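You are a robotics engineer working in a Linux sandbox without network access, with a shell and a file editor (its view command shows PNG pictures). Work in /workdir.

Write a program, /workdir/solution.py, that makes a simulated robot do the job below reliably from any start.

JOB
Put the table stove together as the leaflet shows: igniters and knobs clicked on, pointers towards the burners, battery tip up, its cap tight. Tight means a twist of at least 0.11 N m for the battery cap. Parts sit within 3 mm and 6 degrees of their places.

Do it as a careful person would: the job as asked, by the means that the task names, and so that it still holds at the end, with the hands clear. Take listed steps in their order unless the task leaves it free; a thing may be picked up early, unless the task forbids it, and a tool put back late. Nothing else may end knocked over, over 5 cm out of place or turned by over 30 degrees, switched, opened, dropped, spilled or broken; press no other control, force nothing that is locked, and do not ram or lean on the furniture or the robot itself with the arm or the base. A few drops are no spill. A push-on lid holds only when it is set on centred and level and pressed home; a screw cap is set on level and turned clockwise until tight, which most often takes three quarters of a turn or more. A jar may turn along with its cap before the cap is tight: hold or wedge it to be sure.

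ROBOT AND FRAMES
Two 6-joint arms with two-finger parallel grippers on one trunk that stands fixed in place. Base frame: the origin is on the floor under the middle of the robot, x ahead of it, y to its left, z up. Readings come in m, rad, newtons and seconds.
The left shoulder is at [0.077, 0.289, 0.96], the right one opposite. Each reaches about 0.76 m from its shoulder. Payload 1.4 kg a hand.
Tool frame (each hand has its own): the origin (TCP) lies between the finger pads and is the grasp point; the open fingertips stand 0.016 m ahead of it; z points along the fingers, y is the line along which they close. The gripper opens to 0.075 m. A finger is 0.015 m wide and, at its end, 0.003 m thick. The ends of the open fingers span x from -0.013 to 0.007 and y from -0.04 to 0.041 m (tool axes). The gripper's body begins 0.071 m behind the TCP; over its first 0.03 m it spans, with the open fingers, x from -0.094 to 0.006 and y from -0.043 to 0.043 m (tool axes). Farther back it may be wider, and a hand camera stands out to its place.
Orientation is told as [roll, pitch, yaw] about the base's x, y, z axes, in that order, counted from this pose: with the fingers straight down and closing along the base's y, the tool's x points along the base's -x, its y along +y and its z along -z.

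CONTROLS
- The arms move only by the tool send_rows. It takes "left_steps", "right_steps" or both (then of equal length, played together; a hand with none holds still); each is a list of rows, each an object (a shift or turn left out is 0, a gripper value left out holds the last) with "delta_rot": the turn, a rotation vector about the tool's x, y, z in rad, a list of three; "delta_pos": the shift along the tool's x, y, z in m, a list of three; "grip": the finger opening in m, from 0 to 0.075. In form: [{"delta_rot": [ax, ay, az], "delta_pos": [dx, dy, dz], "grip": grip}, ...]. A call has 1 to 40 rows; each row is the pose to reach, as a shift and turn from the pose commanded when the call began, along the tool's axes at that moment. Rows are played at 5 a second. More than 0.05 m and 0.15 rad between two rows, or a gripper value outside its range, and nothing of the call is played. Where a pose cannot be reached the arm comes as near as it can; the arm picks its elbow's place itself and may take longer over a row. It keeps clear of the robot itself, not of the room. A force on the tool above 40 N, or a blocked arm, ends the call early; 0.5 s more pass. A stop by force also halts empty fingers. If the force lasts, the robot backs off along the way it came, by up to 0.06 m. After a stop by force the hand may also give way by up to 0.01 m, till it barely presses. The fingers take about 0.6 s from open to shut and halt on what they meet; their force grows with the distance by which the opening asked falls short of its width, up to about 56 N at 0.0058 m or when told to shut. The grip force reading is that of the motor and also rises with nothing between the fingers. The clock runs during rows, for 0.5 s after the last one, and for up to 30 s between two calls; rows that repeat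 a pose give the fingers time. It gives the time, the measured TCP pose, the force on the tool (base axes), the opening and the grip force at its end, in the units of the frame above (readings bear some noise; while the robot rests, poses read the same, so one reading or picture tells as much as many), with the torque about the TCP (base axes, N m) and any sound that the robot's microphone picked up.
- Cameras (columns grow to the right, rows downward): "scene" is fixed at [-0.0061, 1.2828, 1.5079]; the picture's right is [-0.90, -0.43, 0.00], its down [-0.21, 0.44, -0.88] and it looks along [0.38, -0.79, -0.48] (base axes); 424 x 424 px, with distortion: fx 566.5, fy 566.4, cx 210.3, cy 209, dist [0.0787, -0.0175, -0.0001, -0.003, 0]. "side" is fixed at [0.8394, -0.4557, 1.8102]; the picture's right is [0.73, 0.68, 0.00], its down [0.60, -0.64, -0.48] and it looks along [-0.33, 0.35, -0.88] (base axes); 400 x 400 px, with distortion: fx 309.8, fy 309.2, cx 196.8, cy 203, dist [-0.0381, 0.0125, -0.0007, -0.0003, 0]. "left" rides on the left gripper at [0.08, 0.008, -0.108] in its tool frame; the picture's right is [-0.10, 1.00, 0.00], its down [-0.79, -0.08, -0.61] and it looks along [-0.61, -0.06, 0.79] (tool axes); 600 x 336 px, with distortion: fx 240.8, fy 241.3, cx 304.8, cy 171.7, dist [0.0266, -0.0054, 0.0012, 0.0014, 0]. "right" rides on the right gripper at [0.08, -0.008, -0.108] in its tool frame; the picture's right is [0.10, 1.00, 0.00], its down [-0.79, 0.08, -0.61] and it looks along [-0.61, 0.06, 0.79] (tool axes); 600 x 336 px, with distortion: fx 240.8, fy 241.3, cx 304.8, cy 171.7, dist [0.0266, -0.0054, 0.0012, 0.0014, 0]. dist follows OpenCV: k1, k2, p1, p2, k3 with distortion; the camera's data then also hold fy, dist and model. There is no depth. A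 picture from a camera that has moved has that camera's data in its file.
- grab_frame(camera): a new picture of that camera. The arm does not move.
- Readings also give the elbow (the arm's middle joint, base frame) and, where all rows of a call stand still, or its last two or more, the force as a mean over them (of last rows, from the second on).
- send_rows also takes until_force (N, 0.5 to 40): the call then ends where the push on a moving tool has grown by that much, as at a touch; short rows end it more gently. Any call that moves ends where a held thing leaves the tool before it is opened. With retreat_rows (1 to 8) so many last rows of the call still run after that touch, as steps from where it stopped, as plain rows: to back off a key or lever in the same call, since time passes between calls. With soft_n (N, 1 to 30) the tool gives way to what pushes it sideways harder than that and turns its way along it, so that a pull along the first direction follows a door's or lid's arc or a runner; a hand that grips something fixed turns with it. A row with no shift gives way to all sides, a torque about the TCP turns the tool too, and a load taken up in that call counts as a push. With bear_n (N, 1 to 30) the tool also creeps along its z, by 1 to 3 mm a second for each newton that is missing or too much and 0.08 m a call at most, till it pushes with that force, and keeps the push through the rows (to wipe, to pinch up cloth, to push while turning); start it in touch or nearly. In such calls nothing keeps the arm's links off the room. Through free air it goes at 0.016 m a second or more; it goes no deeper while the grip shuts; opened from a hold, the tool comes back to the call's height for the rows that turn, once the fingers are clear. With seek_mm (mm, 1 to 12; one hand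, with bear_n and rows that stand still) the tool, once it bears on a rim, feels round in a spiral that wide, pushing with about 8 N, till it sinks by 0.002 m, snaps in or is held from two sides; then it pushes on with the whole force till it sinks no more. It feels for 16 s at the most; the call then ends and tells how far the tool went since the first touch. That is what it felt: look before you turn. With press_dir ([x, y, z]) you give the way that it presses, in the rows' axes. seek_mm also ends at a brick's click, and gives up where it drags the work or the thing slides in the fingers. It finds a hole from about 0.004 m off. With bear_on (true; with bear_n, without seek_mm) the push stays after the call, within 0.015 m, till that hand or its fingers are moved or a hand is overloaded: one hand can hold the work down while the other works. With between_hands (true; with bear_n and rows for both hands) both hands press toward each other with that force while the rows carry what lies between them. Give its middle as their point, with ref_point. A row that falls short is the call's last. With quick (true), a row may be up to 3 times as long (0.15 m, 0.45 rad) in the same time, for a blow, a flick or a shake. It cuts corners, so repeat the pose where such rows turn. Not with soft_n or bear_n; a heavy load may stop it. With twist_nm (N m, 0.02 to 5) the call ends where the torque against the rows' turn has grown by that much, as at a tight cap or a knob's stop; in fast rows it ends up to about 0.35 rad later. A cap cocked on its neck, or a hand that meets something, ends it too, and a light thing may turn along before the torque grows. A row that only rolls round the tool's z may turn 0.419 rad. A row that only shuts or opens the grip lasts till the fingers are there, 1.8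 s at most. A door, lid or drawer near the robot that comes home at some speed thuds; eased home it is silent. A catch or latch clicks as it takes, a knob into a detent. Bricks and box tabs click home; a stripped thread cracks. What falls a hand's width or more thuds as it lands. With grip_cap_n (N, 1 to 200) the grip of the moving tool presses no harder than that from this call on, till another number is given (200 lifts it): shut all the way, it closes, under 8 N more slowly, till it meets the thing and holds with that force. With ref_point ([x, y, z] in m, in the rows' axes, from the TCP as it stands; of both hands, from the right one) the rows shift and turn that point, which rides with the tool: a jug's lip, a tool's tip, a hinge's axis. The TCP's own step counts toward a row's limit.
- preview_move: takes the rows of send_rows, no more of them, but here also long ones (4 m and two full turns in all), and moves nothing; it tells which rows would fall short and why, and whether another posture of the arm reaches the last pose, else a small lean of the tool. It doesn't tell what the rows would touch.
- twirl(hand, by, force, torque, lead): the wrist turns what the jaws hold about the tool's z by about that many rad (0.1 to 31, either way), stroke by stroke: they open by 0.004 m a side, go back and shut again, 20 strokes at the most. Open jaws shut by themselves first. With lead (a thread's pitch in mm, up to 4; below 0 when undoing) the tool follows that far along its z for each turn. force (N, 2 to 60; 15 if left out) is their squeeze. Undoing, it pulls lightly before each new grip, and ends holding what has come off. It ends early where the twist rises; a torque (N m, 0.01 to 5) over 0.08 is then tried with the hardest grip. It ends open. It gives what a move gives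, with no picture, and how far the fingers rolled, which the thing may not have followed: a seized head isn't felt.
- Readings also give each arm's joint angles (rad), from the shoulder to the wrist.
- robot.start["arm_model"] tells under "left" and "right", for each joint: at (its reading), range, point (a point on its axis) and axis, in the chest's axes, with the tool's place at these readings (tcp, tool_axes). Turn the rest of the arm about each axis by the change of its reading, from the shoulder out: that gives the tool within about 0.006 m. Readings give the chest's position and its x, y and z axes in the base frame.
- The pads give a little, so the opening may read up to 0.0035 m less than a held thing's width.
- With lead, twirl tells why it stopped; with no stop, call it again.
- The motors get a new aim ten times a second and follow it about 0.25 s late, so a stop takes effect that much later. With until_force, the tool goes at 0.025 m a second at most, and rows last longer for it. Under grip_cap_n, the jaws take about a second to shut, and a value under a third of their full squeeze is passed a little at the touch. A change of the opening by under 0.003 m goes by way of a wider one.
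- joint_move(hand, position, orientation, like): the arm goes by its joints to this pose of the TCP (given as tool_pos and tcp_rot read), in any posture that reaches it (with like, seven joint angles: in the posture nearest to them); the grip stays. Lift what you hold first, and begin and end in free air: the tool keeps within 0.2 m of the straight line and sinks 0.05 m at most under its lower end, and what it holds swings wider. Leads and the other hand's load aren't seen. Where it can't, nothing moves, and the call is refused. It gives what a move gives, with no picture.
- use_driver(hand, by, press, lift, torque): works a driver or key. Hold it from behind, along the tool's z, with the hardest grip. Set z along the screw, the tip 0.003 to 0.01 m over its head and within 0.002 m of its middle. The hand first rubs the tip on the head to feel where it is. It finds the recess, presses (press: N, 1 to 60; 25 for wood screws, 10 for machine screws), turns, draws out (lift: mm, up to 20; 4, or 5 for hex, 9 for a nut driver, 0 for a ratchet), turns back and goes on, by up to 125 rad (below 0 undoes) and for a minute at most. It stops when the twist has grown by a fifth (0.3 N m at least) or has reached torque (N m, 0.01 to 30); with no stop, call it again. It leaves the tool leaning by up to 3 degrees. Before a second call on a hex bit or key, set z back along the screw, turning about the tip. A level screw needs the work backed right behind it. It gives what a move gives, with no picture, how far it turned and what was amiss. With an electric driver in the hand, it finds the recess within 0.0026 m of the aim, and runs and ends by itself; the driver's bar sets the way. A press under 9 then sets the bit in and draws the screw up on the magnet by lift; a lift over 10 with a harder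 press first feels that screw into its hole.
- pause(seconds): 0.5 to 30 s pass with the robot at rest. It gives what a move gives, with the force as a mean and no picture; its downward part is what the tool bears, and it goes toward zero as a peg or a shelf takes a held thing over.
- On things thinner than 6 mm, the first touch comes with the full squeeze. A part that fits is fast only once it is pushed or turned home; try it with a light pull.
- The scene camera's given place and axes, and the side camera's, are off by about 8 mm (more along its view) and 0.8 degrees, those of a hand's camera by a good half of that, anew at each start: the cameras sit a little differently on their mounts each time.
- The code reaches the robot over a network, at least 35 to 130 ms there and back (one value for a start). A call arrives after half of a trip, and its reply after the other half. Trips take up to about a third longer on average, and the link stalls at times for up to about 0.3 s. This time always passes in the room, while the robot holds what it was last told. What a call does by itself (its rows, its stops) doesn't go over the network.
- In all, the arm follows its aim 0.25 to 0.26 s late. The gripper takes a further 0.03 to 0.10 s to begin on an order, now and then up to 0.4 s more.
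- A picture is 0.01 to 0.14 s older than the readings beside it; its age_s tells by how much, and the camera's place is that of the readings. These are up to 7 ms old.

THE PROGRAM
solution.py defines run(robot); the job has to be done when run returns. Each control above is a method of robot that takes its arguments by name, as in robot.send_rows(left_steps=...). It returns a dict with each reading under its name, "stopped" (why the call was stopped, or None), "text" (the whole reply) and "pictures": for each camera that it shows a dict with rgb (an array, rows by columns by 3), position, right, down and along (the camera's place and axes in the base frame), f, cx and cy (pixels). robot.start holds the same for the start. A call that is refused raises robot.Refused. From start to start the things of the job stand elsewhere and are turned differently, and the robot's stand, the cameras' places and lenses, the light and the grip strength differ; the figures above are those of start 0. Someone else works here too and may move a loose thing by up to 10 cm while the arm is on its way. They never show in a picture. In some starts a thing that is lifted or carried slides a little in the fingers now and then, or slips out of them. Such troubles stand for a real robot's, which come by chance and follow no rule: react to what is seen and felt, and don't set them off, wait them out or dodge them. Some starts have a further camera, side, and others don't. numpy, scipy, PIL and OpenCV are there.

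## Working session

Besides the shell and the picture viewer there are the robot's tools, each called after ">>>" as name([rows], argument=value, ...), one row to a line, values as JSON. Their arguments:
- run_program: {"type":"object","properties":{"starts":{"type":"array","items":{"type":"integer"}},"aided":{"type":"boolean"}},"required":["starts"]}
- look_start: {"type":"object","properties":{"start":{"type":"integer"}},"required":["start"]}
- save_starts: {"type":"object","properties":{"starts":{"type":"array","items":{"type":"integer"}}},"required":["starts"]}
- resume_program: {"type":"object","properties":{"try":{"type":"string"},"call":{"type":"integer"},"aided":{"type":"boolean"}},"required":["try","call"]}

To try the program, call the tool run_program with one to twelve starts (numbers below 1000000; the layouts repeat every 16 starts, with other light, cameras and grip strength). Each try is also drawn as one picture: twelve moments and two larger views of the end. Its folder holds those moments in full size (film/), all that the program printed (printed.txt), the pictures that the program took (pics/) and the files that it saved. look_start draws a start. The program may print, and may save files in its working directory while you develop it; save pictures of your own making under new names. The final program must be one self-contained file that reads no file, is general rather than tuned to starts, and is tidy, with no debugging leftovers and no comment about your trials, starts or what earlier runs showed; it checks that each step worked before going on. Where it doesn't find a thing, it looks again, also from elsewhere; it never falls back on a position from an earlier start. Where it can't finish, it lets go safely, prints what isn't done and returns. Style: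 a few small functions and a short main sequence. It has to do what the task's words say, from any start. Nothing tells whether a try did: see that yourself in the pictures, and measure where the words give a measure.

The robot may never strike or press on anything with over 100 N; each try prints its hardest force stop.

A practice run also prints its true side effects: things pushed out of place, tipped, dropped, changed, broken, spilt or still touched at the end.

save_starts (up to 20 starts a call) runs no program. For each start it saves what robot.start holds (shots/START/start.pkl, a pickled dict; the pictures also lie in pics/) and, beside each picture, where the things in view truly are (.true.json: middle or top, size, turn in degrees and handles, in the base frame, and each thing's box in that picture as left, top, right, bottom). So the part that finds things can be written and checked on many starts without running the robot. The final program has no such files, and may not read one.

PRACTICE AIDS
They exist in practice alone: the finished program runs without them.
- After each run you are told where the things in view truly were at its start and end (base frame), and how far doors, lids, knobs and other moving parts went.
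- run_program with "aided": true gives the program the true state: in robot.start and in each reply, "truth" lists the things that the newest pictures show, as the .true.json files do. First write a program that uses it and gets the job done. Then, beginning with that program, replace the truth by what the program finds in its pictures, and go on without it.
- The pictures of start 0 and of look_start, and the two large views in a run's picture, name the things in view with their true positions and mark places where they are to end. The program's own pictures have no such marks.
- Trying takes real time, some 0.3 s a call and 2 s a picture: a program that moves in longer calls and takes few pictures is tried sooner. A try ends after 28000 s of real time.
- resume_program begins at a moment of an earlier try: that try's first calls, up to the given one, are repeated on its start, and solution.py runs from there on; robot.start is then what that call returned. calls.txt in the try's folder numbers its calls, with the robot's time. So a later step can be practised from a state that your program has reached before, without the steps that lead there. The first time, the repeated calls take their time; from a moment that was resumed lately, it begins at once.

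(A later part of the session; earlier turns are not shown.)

View /workdir/v/s0_scene.png

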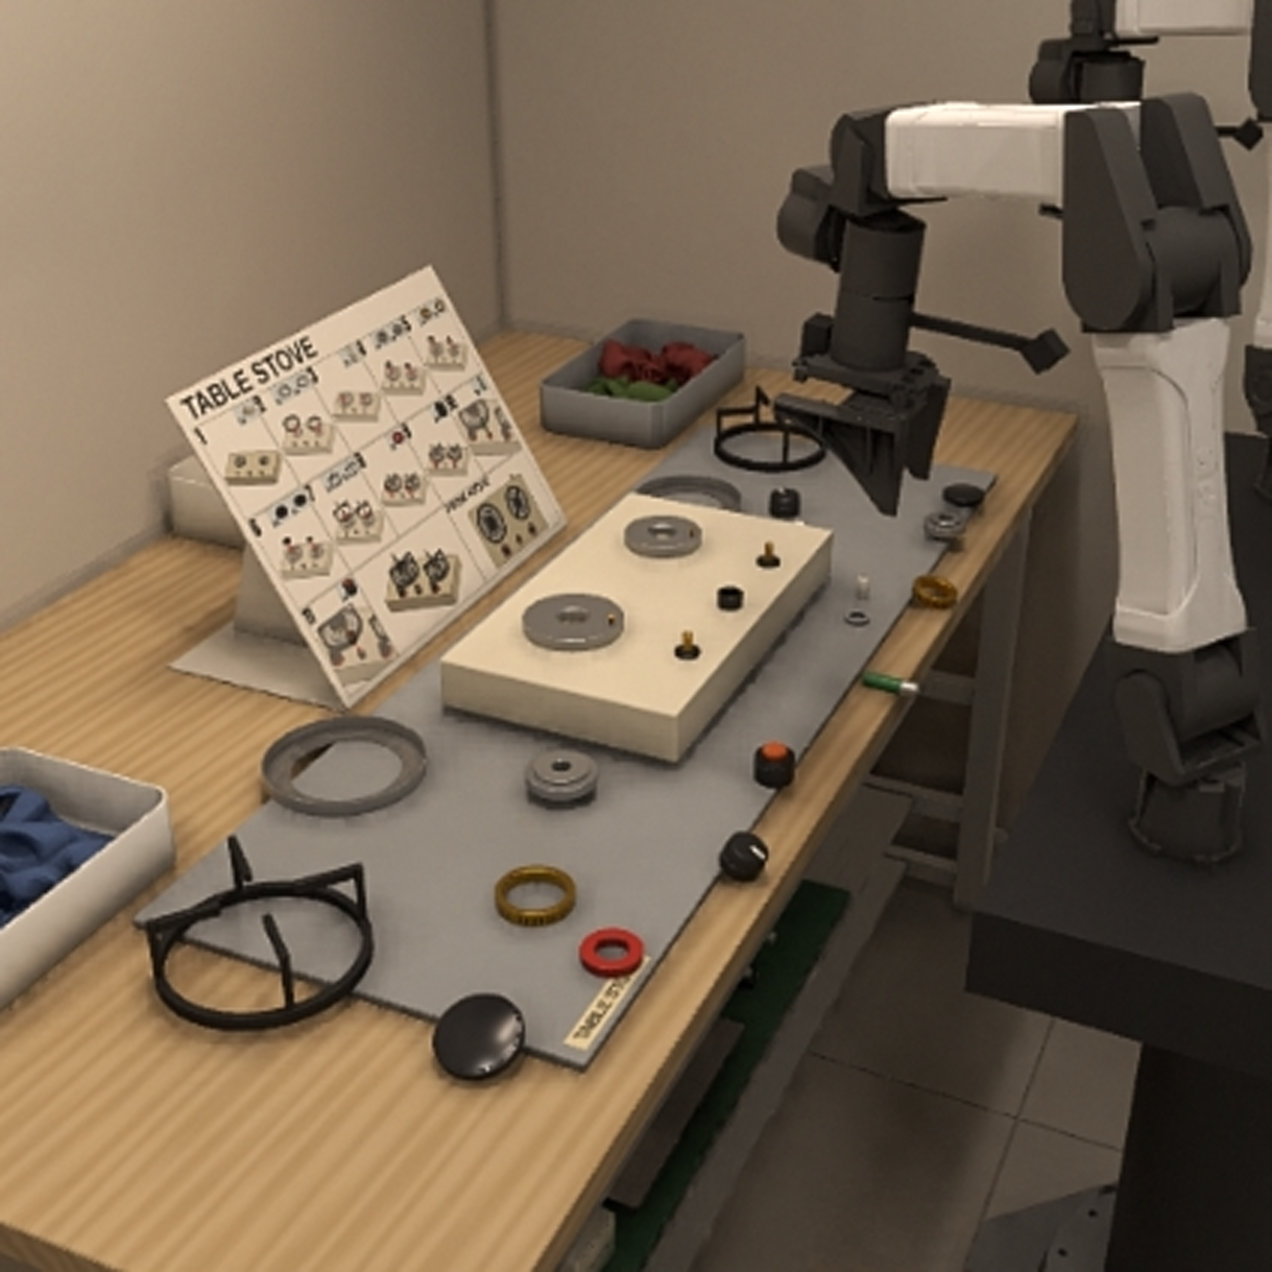

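View /workdir/v/s0_left.png

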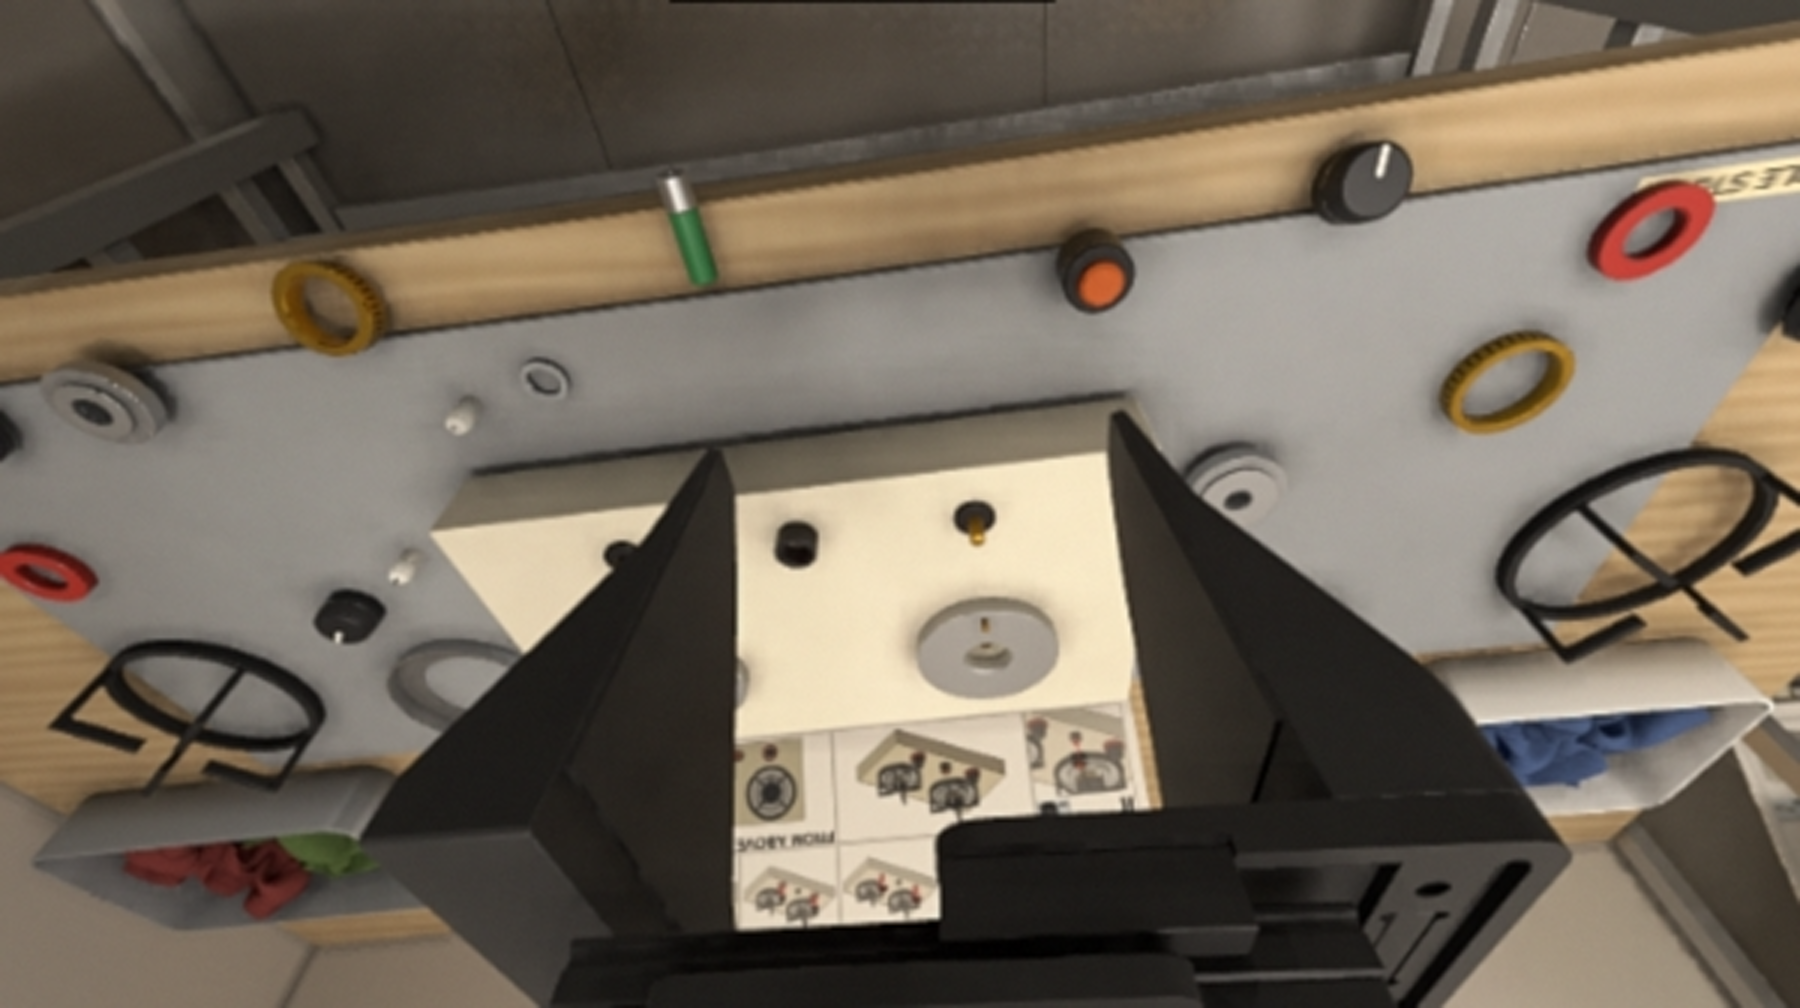

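View /workdir/v/s0_side.png

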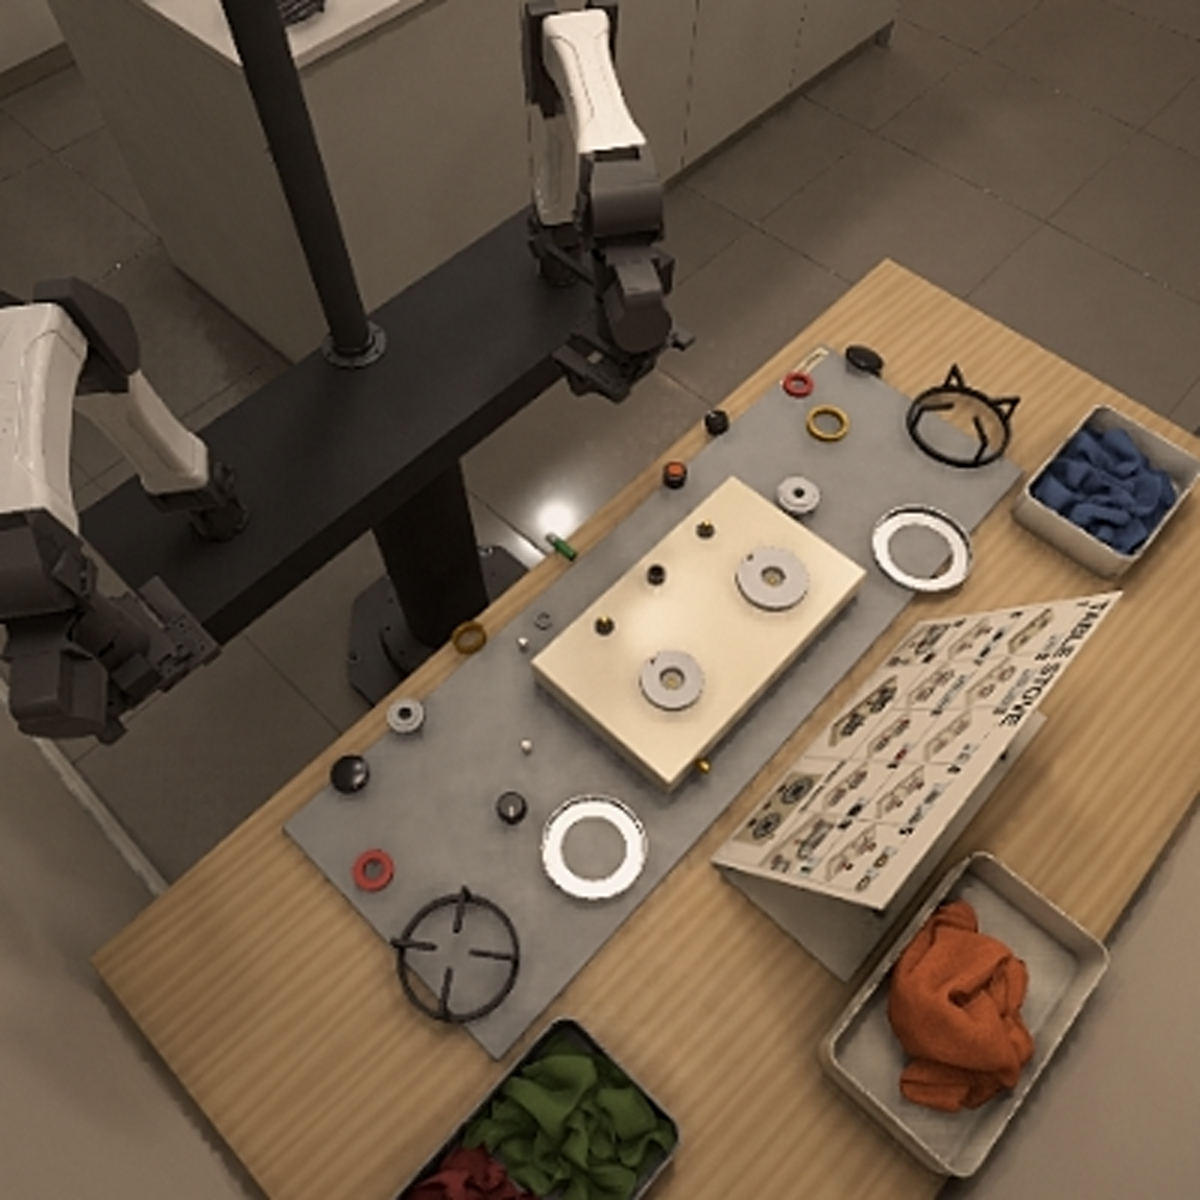

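View /workdir/v/s0_right.png

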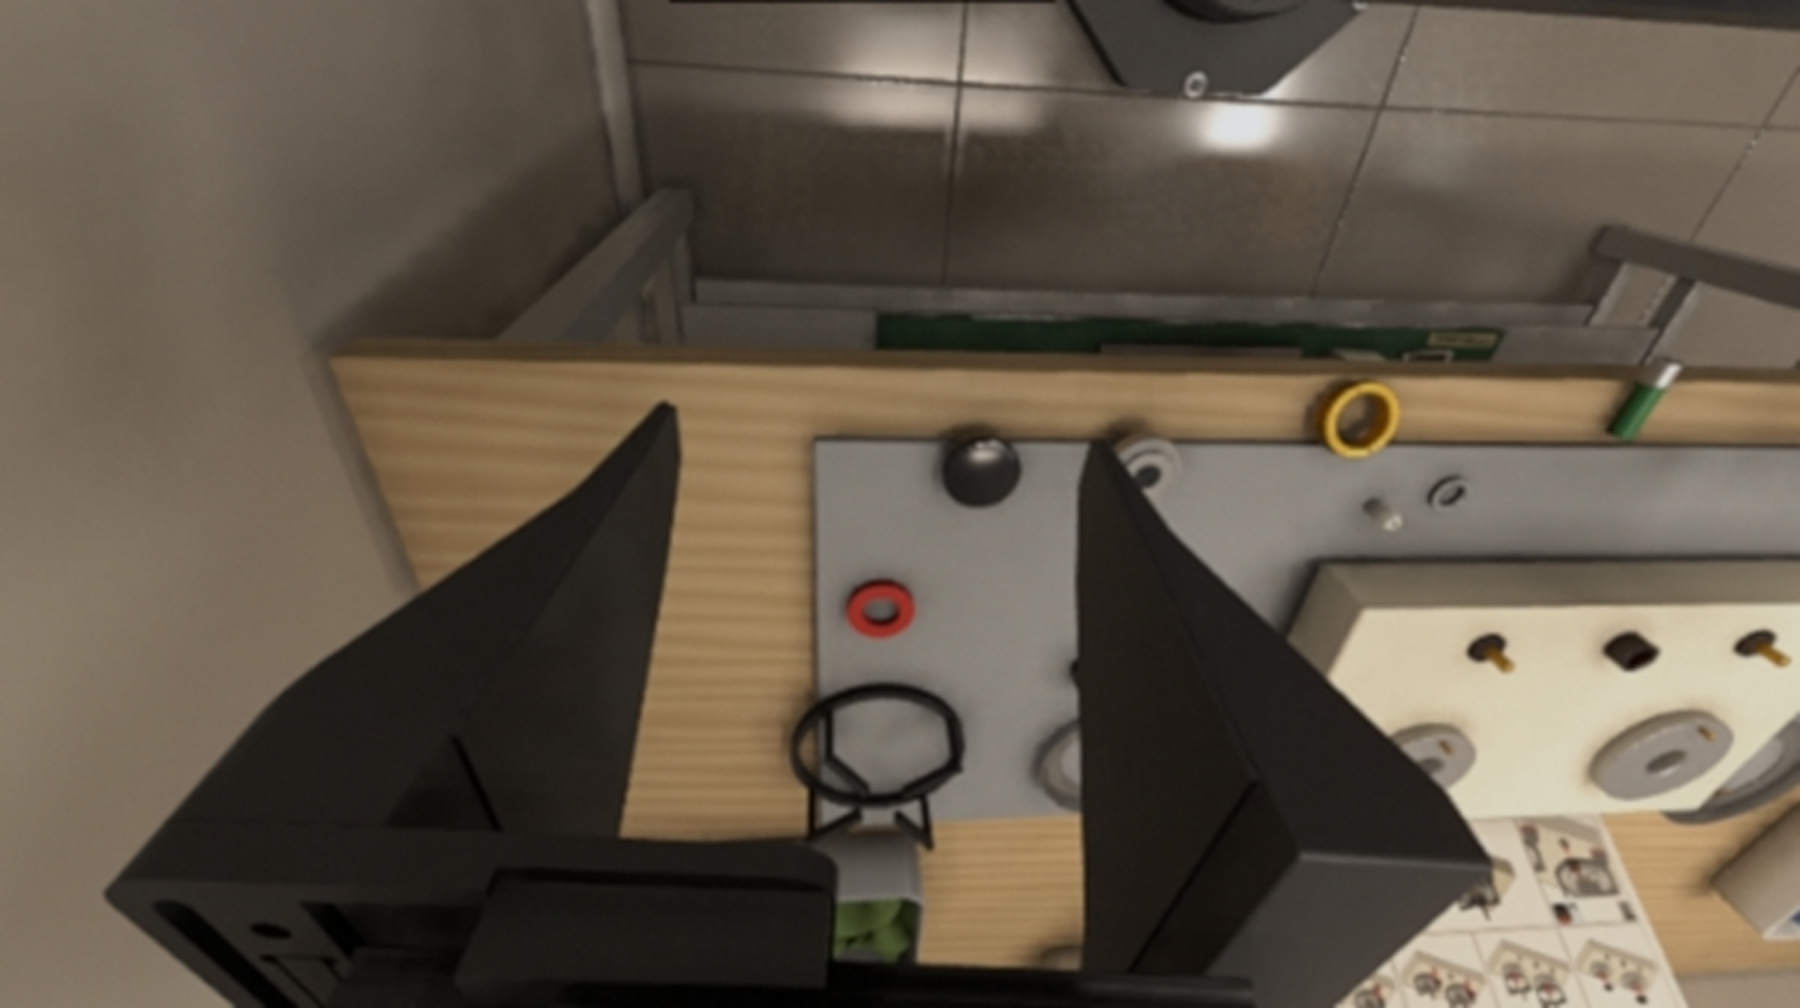

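```bash
cd /workdir && python3 -c "
import cv2, numpy as np, json
for c,n in [('side',4),('scene',4)]:
    ims=[cv2.resize(cv2.imread(f'shots/{s}/pics/000_{c}.png'),(450,450),interpolation=cv2.INTER_CUBIC) for s in range(16)]
    for s,im in enumerate(ims): cv2.putText(im,str(s),(5,25),0,0.9,(0,255,255),2)
    cv2.imwrite(f'v/all_{c}.png',np.vstack([np.hstack(ims[i*4:i*4+4]) for i in range(4)]))
for s in range(16):
    t=json.load(open(f'shots/{s}/pics/000_scene.true.json'))['things']
    print(s,len(t),[ (x['name'][:9],x['centre'],x['yaw'],x['size']) for x in t[:1]], [(x['name'],x['tilt']) for x in t if x['tilt']>2])
    print('    ',[ (x['name'],x['centre']) for x in t if x['name'] in ('battery','igniter')])
"
```

```text
0 16 [('table sto', [0.574, 0.03, 0.788], -90.0, [0.38, 0.238, 0.076])] [('large burner cap', 20), ('small flame ring', 15), ('battery', 90), ('control knob', 22)]
     [('battery', [0.341, 0.007, 0.747]), ('igniter', [0.415, -0.136, 0.762])]
1 16 [('table sto', [0.624, 0.08, 0.788], -90.0, [0.38, 0.238, 0.076])] [('large burner base', 29), ('small flame ring', 19)]
     [('battery', [0.399, 0.142, 0.765]), ('igniter', [0.409, 0.012, 0.752])]
2 16 [('table sto', [0.474, -0.02, 0.788], -90.0, [0.38, 0.238, 0.076])] [('igniter', 90)]
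     [('battery', [0.306, 0.019, 0.775]), ('igniter', [0.246, 0.056, 0.746])]
3 16 [('table sto', [0.472, 0.023, 0.788], -90.0, [0.38, 0.238, 0.076])] [('large burner base', 29)]
     [('battery', [0.295, -0.368, 0.775]), ('igniter', [0.327, -0.156, 0.762])]
4 16 [('table sto', [0.524, -0.07, 0.788], -90.0, [0.38, 0.238, 0.076])] [('knob collar', 20), ('small spill ring', 8), ('battery', 45)]
     [('battery', [0.703, -0.244, 0.765]), ('igniter', [0.406, 0.178, 0.762])]
5 16 [('table sto', [0.574, -0.02, 0.788], -90.0, [0.38, 0.238, 0.076])] [('large burner base', 27), ('knob collar', 22), ('igniter', 90)]
     [('battery', [0.365, -0.085, 0.765]), ('igniter', [0.358, 0.294, 0.746])]
6 16 [('table sto', [0.474, 0.03, 0.788], -90.0, [0.38, 0.238, 0.076])] [('knob collar', 25), ('small pan support', 7), ('knob collar', 19)]
     [('battery', [0.256, -0.087, 0.765]), ('igniter', [0.26, 0.093, 0.752])]
7 16 [('table sto', [0.524, -0.07, 0.788], -90.0, [0.38, 0.238, 0.076])] [('large pan support', 6), ('small burner cap', 25)]
     [('battery', [0.353, -0.097, 0.775]), ('igniter', [0.346, -0.056, 0.762])]
8 16 [('table sto', [0.524, 0.03, 0.788], -90.0, [0.38, 0.238, 0.076])] [('large pan support', 6), ('knob collar', 15), ('small flame ring', 19), ('small pan support', 6)]
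     [('battery', [0.378, 0.037, 0.775]), ('igniter', [0.304, -0.047, 0.752])]
9 16 [('table sto', [0.574, 0.03, 0.788], -90.0, [0.38, 0.238, 0.076])] [('knob collar', 17), ('igniter', 82)]
     [('battery', [0.347, -0.139, 0.765]), ('igniter', [0.746, 0.074, 0.748])]
10 16 [('table sto', [0.424, -0.12, 0.788], -90.0, [0.38, 0.238, 0.076])] [('small burner cap', 23), ('control knob', 21)]
     [('battery', [0.193, -0.131, 0.765]), ('igniter', [0.321, 0.124, 0.762])]
11 16 [('table sto', [0.624, -0.074, 0.788], 86.0, [0.38, 0.238, 0.076])] [('knob collar', 22), ('small flame ring', 22), ('small burner cap', 24), ('knob collar', 16)]
     [('battery', [0.407, -0.276, 0.765]), ('igniter', [0.47, 0.325, 0.762])]
12 16 [('table sto', [0.491, -0.115, 0.788], -98.0, [0.38, 0.238, 0.076])] [('large spill ring', 7), ('small flame ring', 27), ('knob collar', 23)]
     [('battery', [0.345, -0.373, 0.775]), ('igniter', [0.495, 0.186, 0.762])]
13 16 [('table sto', [0.474, 0.08, 0.788], -90.0, [0.38, 0.238, 0.076])] [('control knob', 21)]
     [('battery', [0.326, 0.222, 0.775]), ('igniter', [0.252, 0.359, 0.752])]
14 16 [('table sto', [0.574, -0.02, 0.788], -90.0, [0.38, 0.238, 0.076])] [('large pan support', 7), ('small spill ring', 8), ('small pan support', 7), ('igniter', 90)]
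     [('battery', [0.477, -0.238, 0.775]), ('igniter', [0.359, 0.229, 0.746])]
15 16 [('table sto', [0.474, -0.07, 0.788], -90.0, [0.38, 0.238, 0.076])] []
     [('battery', [0.318, -0.276, 0.775]), ('igniter', [0.328, -0.147, 0.762])]
```

View /workdir/v/all_side.png

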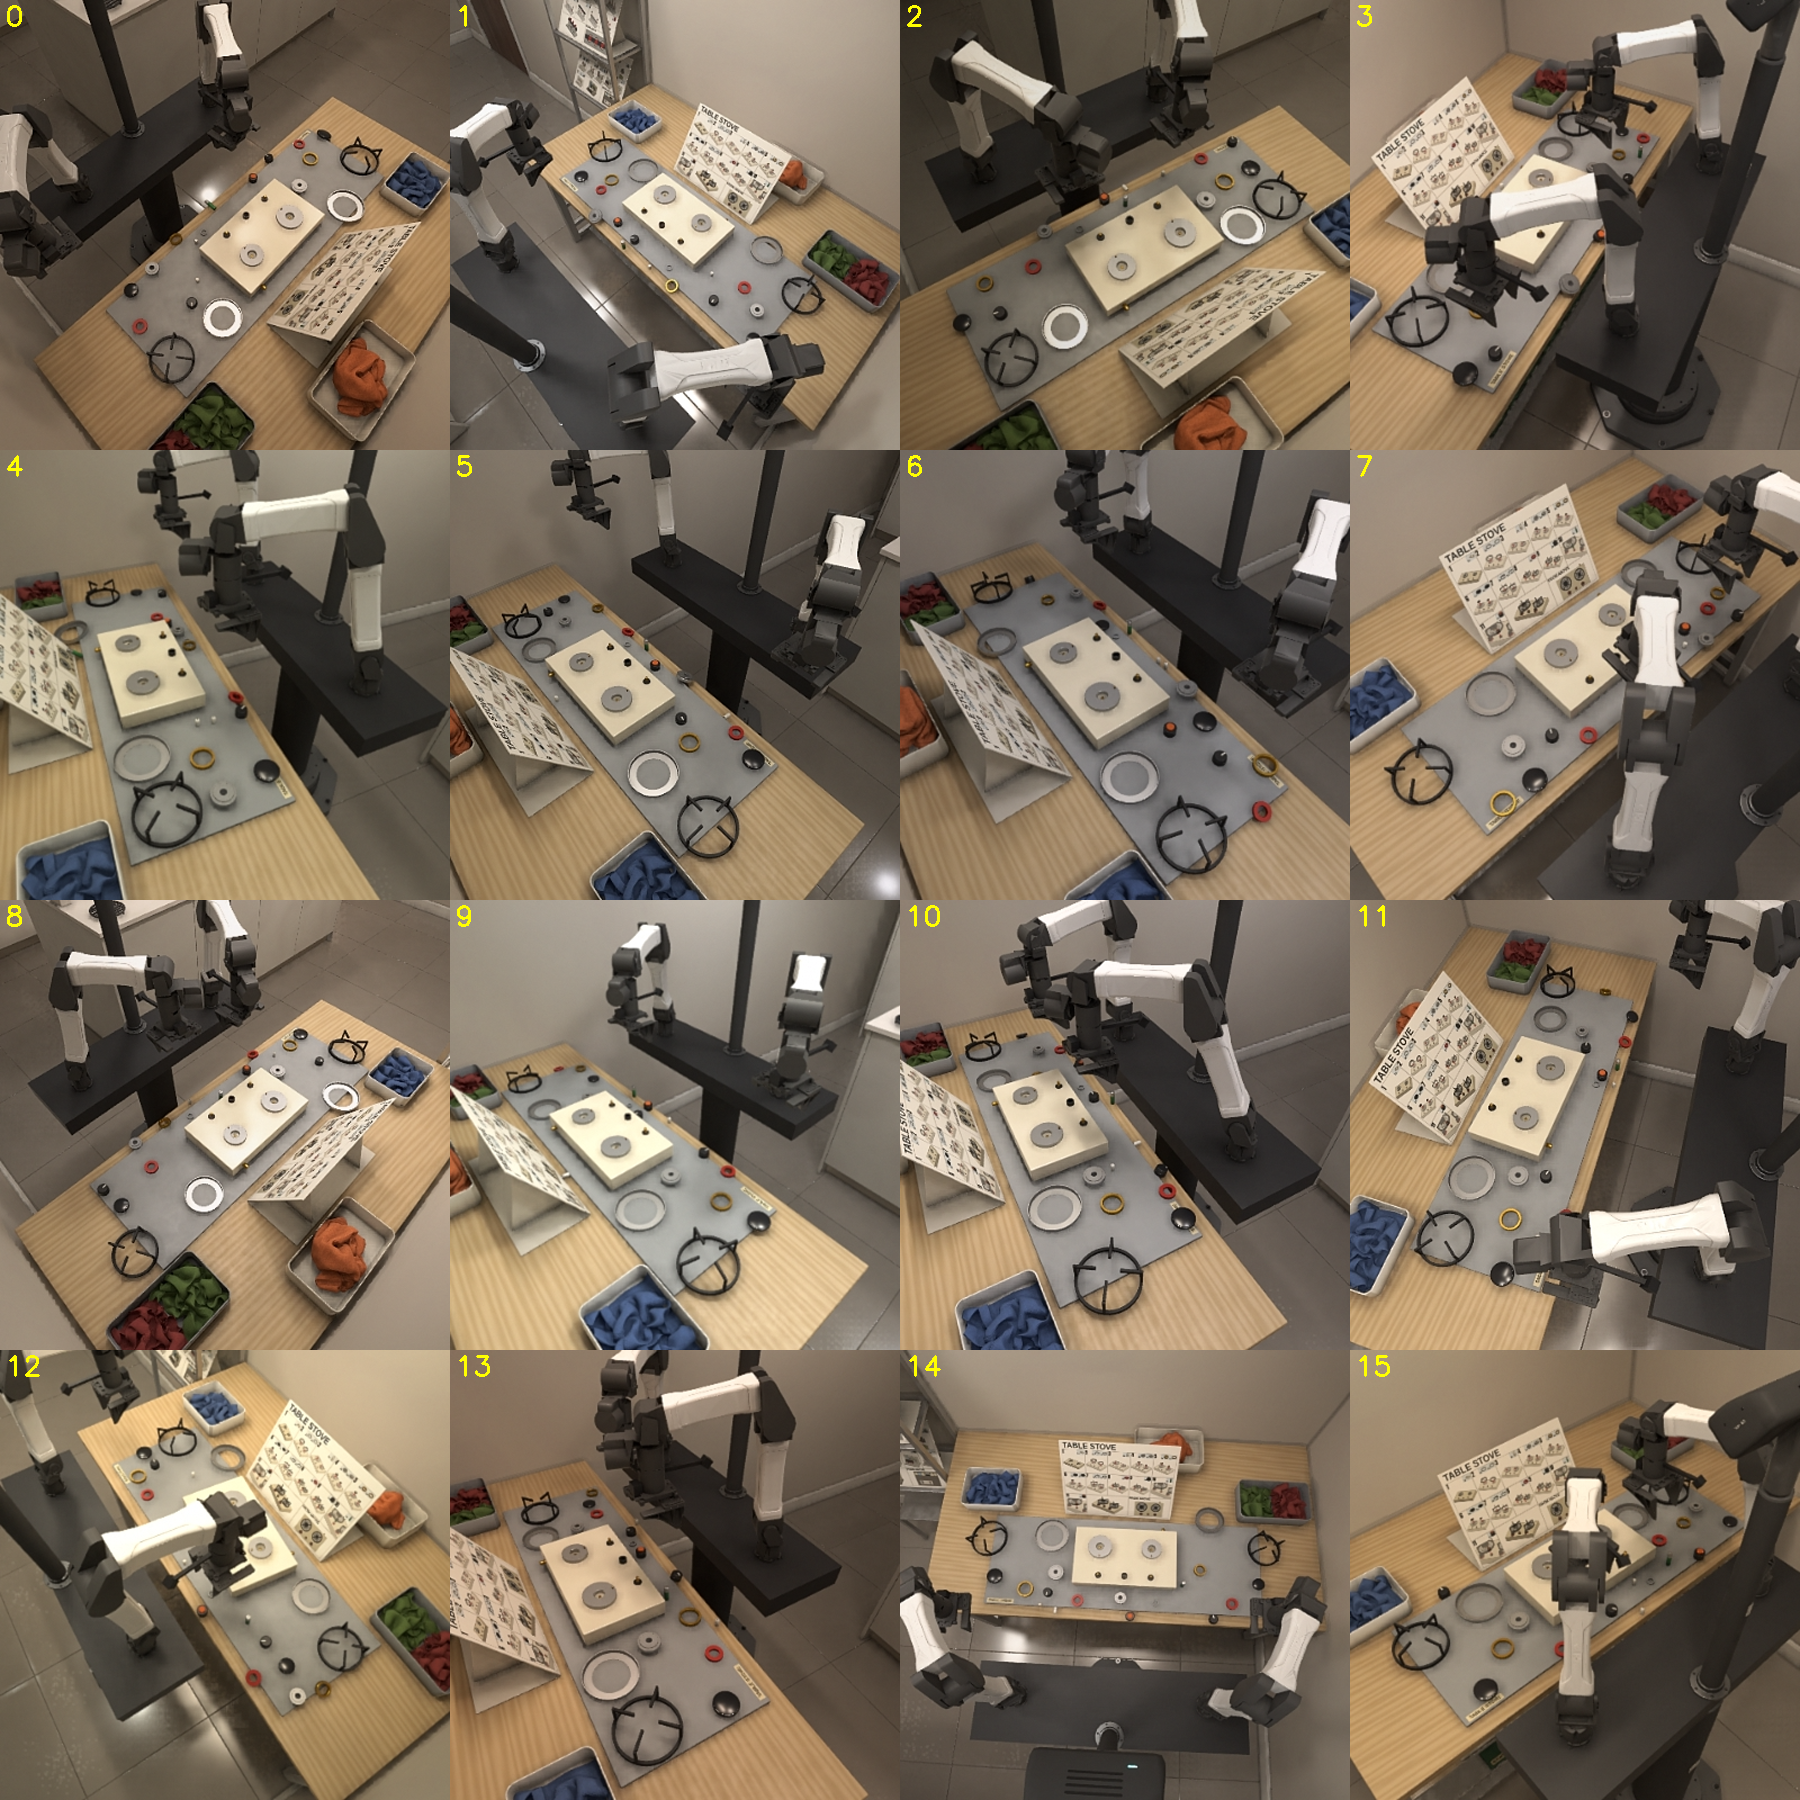

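View /workdir/v/all_scene.png

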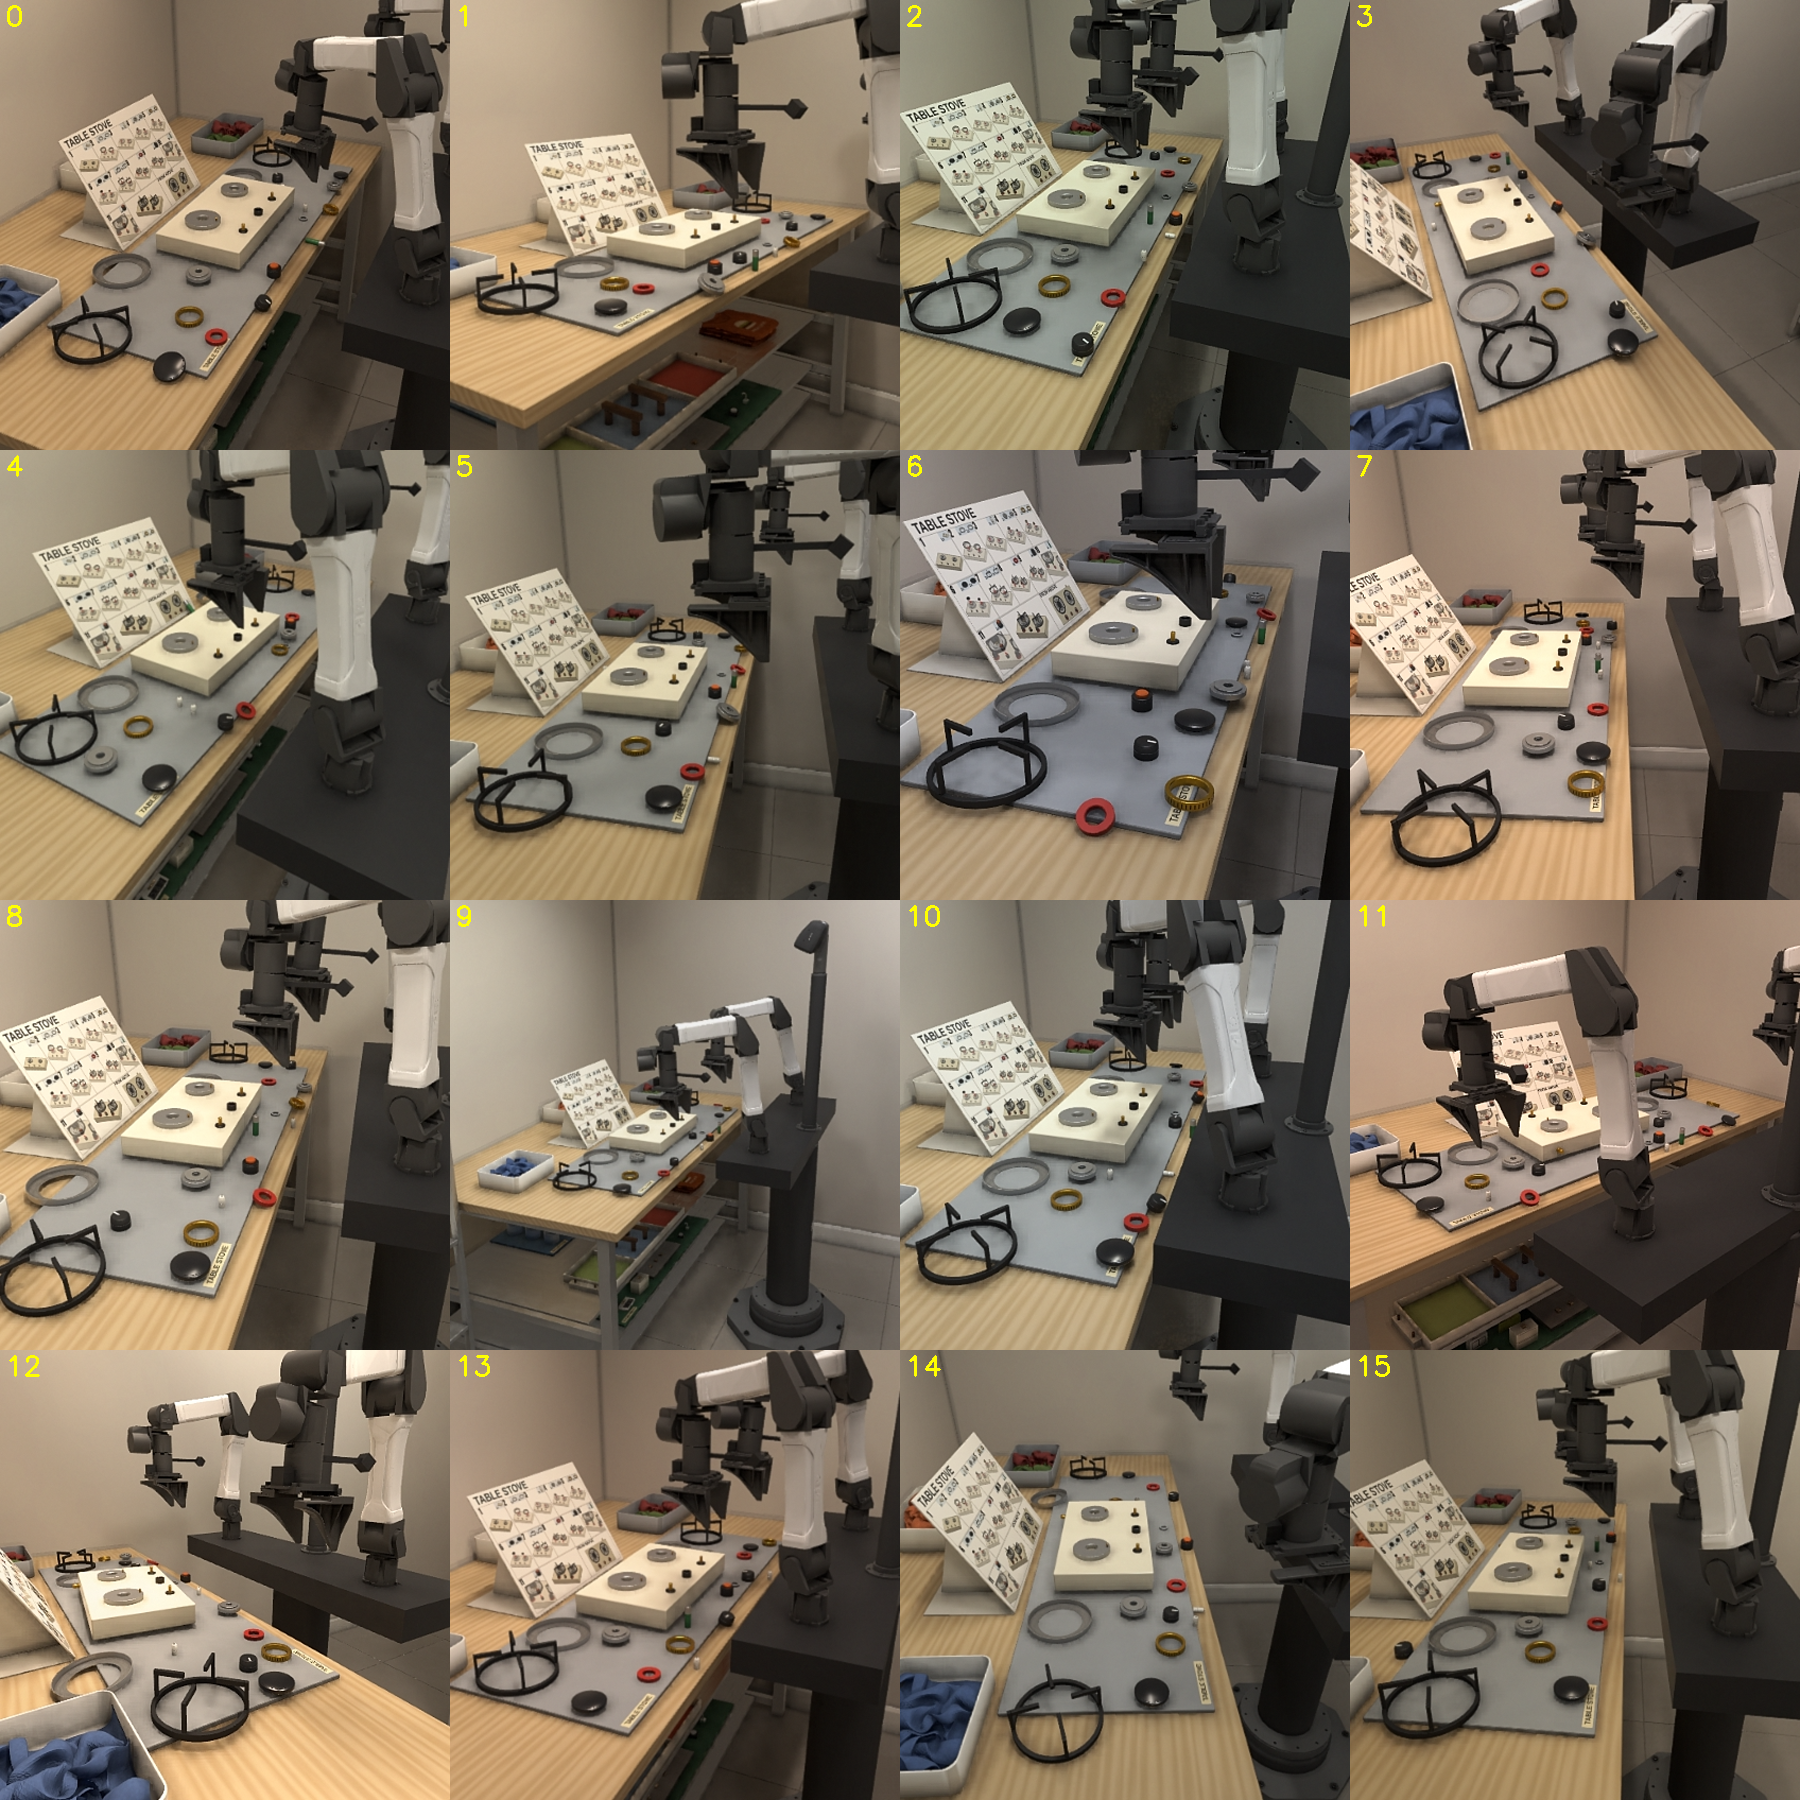

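```bash
cd /workdir && mkdir -p dev && cat > dev/base.py <<'EOF'
import numpy as np, cv2, time, pickle, os, sys
from scipy.spatial.transform import Rotation as Rot
R0=np.diag([-1.,1.,-1.])
def rpy2R(r): return Rot.from_euler('xyz',r).as_matrix()@R0
def R2rpy(R): return Rot.from_matrix(R@R0).as_euler('xyz')
class Arm:
    def __init__(s,robot,side):
        s.r=robot; s.side=side; s.last=robot.start
        s.p=np.array(robot.start[side+'_tool_pos']); s.R=rpy2R(robot.start[side+'_tcp_rot'])
    def rows(s,p,R,n=None,step=0.04,rstep=0.14):
        d=s.R.T@(np.array(p)-s.p); rv=Rot.from_matrix(s.R.T@R).as_rotvec()
        n=n or max(1,int(np.ceil(max(np.linalg.norm(d)/step,np.linalg.norm(rv)/rstep))))
        return [dict(delta_pos=(d*(i+1)/n).tolist(),delta_rot=(rv*(i+1)/n).tolist()) for i in range(n)]
    def go(s,p,R=None,grip=None,hold=0,n=None,**kw):
        R=s.R if R is None else R
        rows=s.rows(p,R,n); rows+= [dict(rows[-1]) for _ in range(hold)]
        if grip is not None:
            for r in rows: r['grip']=grip
        s.last=s.r.send_rows(**{s.side+'_steps':rows},**kw); s.p=np.array(p,float); s.R=R
        return s.last
    def pos(s): return np.array(s.last[s.side+'_tool_pos'])
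    def rot(s): return rpy2R(s.last[s.side+'_tcp_rot'])
EOF
cat dev/base.py > solution.py; cat >> solution.py <<'EOF'
def run(robot):
    print(os.getcwd(), os.listdir('.'), os.cpu_count(), sys.version)
    print([a for a in dir(robot) if not a.startswith('_')])
    L=Arm(robot,'left'); Rr=Arm(robot,'right')
    t=time.time()
    r=L.go([0.3,0.3,1.0],rpy2R([0,0,0])); print(time.time()-t, r.keys(), r['pictures'].keys()); print(r['text'])
    for y in (0.0,-0.12,-0.24):
      for x,z in ((0.50,0.93),(0.55,1.0)):
        t=time.time()
        r=Rr.go([x,y,z],rpy2R([0,-0.75,0]),grip=0.075); print(time.time()-t); print(r['text'])
        t=time.time()
        g=robot.grab_frame(camera='right'); print(time.time()-t, g.keys()); print(g['text'])
EOF
```

```text
(no output)
```

>>> run_program(starts=[10])

```text
start 10: the program ran to its end; ended at 12 s after 13 calls; force stops 0; side effects: none; picture: runs/002_start10/film.png
truly, at the start (base frame, m): table stove body middle [0.424, -0.12, 0.788], turned -90.0 degrees; large spill ring middle [0.503, 0.17, 0.756], turned -90.0 degrees; large burner base middle [0.378, 0.13, 0.761], turned -90.0 degrees; large flame ring middle [0.373, 0.225, 0.756], turned -90.0 degrees; large burner cap middle [0.242, 0.344, 0.757], turned -132.0 degrees; large pan support middle [0.467, 0.394, 0.778], turned -78.0 degrees; knob collar middle [0.231, 0.256, 0.754], turned -50.0 degrees; small spill ring middle [0.503, -0.41, 0.756], turned -90.0 degrees; small burner base middle [0.309, -0.508, 0.761], turned -96.0 degrees; small flame ring middle [0.363, -0.361, 0.756], turned 91.0 degrees; small burner cap middle [0.33, -0.653, 0.752], turned -16.0 degrees; small pan support middle [0.491, -0.615, 0.778],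 turned 68.0 degrees; knob collar middle [0.234, -0.482, 0.754], turned 28.0 degrees; battery middle [0.193, -0.131, 0.765], turned -71.0 degrees; igniter middle [0.321, 0.124, 0.762], turned 175.0 degrees; control knob middle [0.209, 0.19, 0.756], turned 83.0 degrees
truly, at the end (base frame, m): table stove body middle [0.424, -0.12, 0.788], turned -90.0 degrees; large spill ring middle [0.503, 0.17, 0.756], turned -90.0 degrees; large burner base middle [0.378, 0.13, 0.761], turned -90.0 degrees; large flame ring middle [0.373, 0.225, 0.756], turned -90.0 degrees; large burner cap middle [0.242, 0.344, 0.757], turned -132.0 degrees; large pan support middle [0.467, 0.394, 0.778], turned -78.0 degrees; knob collar middle [0.231, 0.256, 0.754], turned -50.0 degrees; small spill ring middle [0.503, -0.41, 0.756], turned -90.0 degrees; small burner base middle [0.309, -0.508, 0.761], turned -96.0 degrees; small flame ring middle [0.363, -0.361, 0.756], turned 91.0 degrees; small burner cap middle [0.33, -0.653, 0.752], turned -16.0 degrees; small pan support middle [0.491, -0.615, 0.778], turned 68.0 degrees; knob collar middle [0.234, -0.482, 0.754], turned 28.0 degrees; battery middle [0.193, -0.131, 0.765], turned -71.0 degrees; igniter middle [0.321, 0.124, 0.762], turned 175.0 degrees; control knob middle [0.209, 0.19, 0.756], turned 83.0 degrees
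12, 0.009, 0.009]
left_ft_force: [2.5, 0.2, 1.4]
left_moment: [0.07, -0.01, 0.05]
left_finger_gap: 0.0748
left_grasp_force: 0.1
left_joint angles: [0.003, 0.063, 0.0, 1.695, 1.393, 1.583, 0.012]
left_elbow: [0.0994, 0.3007, 1.2224]
right_tool_pos: [0.5533, -0.1149, 1.0131]
right_tcp_rot: [0.04, -0.808, -0.04]
right_ft_force: [-6.5, -2.0, -2.8]
right_moment: [0.03, -0.06, -0.09]
right_finger_gap: 0.0748
right_grasp_force: 0.1
right_joint angles: [0.424, 0.471, 0.0, 1.269, 0.637, 1.862, 0.33]
right_elbow: [0.1851, -0.2418, 1.1946]
right joints allow a turn about the tool's z of: [1.745, -2.443]
chest position: [-0.0, 0.0, 0.9601]
chest axes: [[1.0, 0.0, 0.0], [0.0, 1.0, 0.0], [0.0, 0.0, 1.0]]
0.9568164348602295 dict_keys(['stopped', 'text', 'taken', 'pictures'])
taken
1.3565664291381836
time: 10.8
left_tool_pos: [0.3026, 0.3007, 0.9969]
left_tcp_rot: [0.012, 0.009, 0.009]
left_ft_force: [2.4, 0.4, 0.2]
left_moment: [0.02, -0.01, 0.05]
left_finger_gap: 0.0748
left_grasp_force: 0.0
left_joint angles: [0.003, 0.063, 0.0, 1.695, 1.393, 1.583, 0.012]
left_elbow: [0.0994, 0.3007, 1.2224]
right_tool_pos: [0.4911, -0.2425, 0.9156]
right_tcp_rot: [-0.023, -0.69, -0.017]
right_ft_force: [5.8, 0.8, -0.8]
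right_moment: [0.04, 0.04, -0.06]
right_finger_gap: 0.0748
right_grasp_force: 0.1
right_joint angles: [0.171, 0.236, 0.0, 1.929, 0.3, 1.712, 0.147]
right_elbow: [0.1434, -0.2881, 1.2154]
right joints allow a turn about the tool's z of: [1.92, -2.269]
chest position: [-0.0, 0.0, 0.9601]
chest axes: [[1.0, 0.0, 0.0], [0.0, 1.0, 0.0], [0.0, 0.0, 1.0]]
0.9841241836547852 dict_keys(['stopped', 'text', 'taken', 'pictures'])
taken
1.24784517288208
time: 12.1
left_tool_pos: [0.3025, 0.3007, 0.9969]
left_tcp_rot: [0.012, 0.009, 0.009]
left_ft_force: [3.2, 0.0, 1.6]
left_moment: [0.05, 0.01, 0.07]
left_finger_gap: 0.0748
left_grasp_force: 0.1
left_joint angles: [0.003, 0.063, 0.0, 1.695, 1.393, 1.583, 0.012]
left_elbow: [0.0994, 0.3007, 1.2224]
right_tool_pos: [0.5538, -0.2353, 1.0092]
right_tcp_rot: [0.01, -0.808, -0.019]
right_ft_force: [-6.6, 0.0, -1.7]
right_moment: [-0.01, -0.07, -0.1]
right_finger_gap: 0.0748
right_grasp_force: 0.0
right_joint angles: [0.159, 0.321, 0.0, 1.503, 0.515, 1.688, 0.124]
right_elbow: [0.1624, -0.2835, 1.2139]
right joints allow a turn about the tool's z of: [1.92, -2.094]
chest position: [-0.0, 0.0, 0.9601]
chest axes: [[1.0, 0.0, 0.0], [0.0, 1.0, 0.0], [0.0, 0.0, 1.0]]
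1.258326530456543 dict_keys(['stopped', 'text', 'taken', 'pictures'])
taken
```

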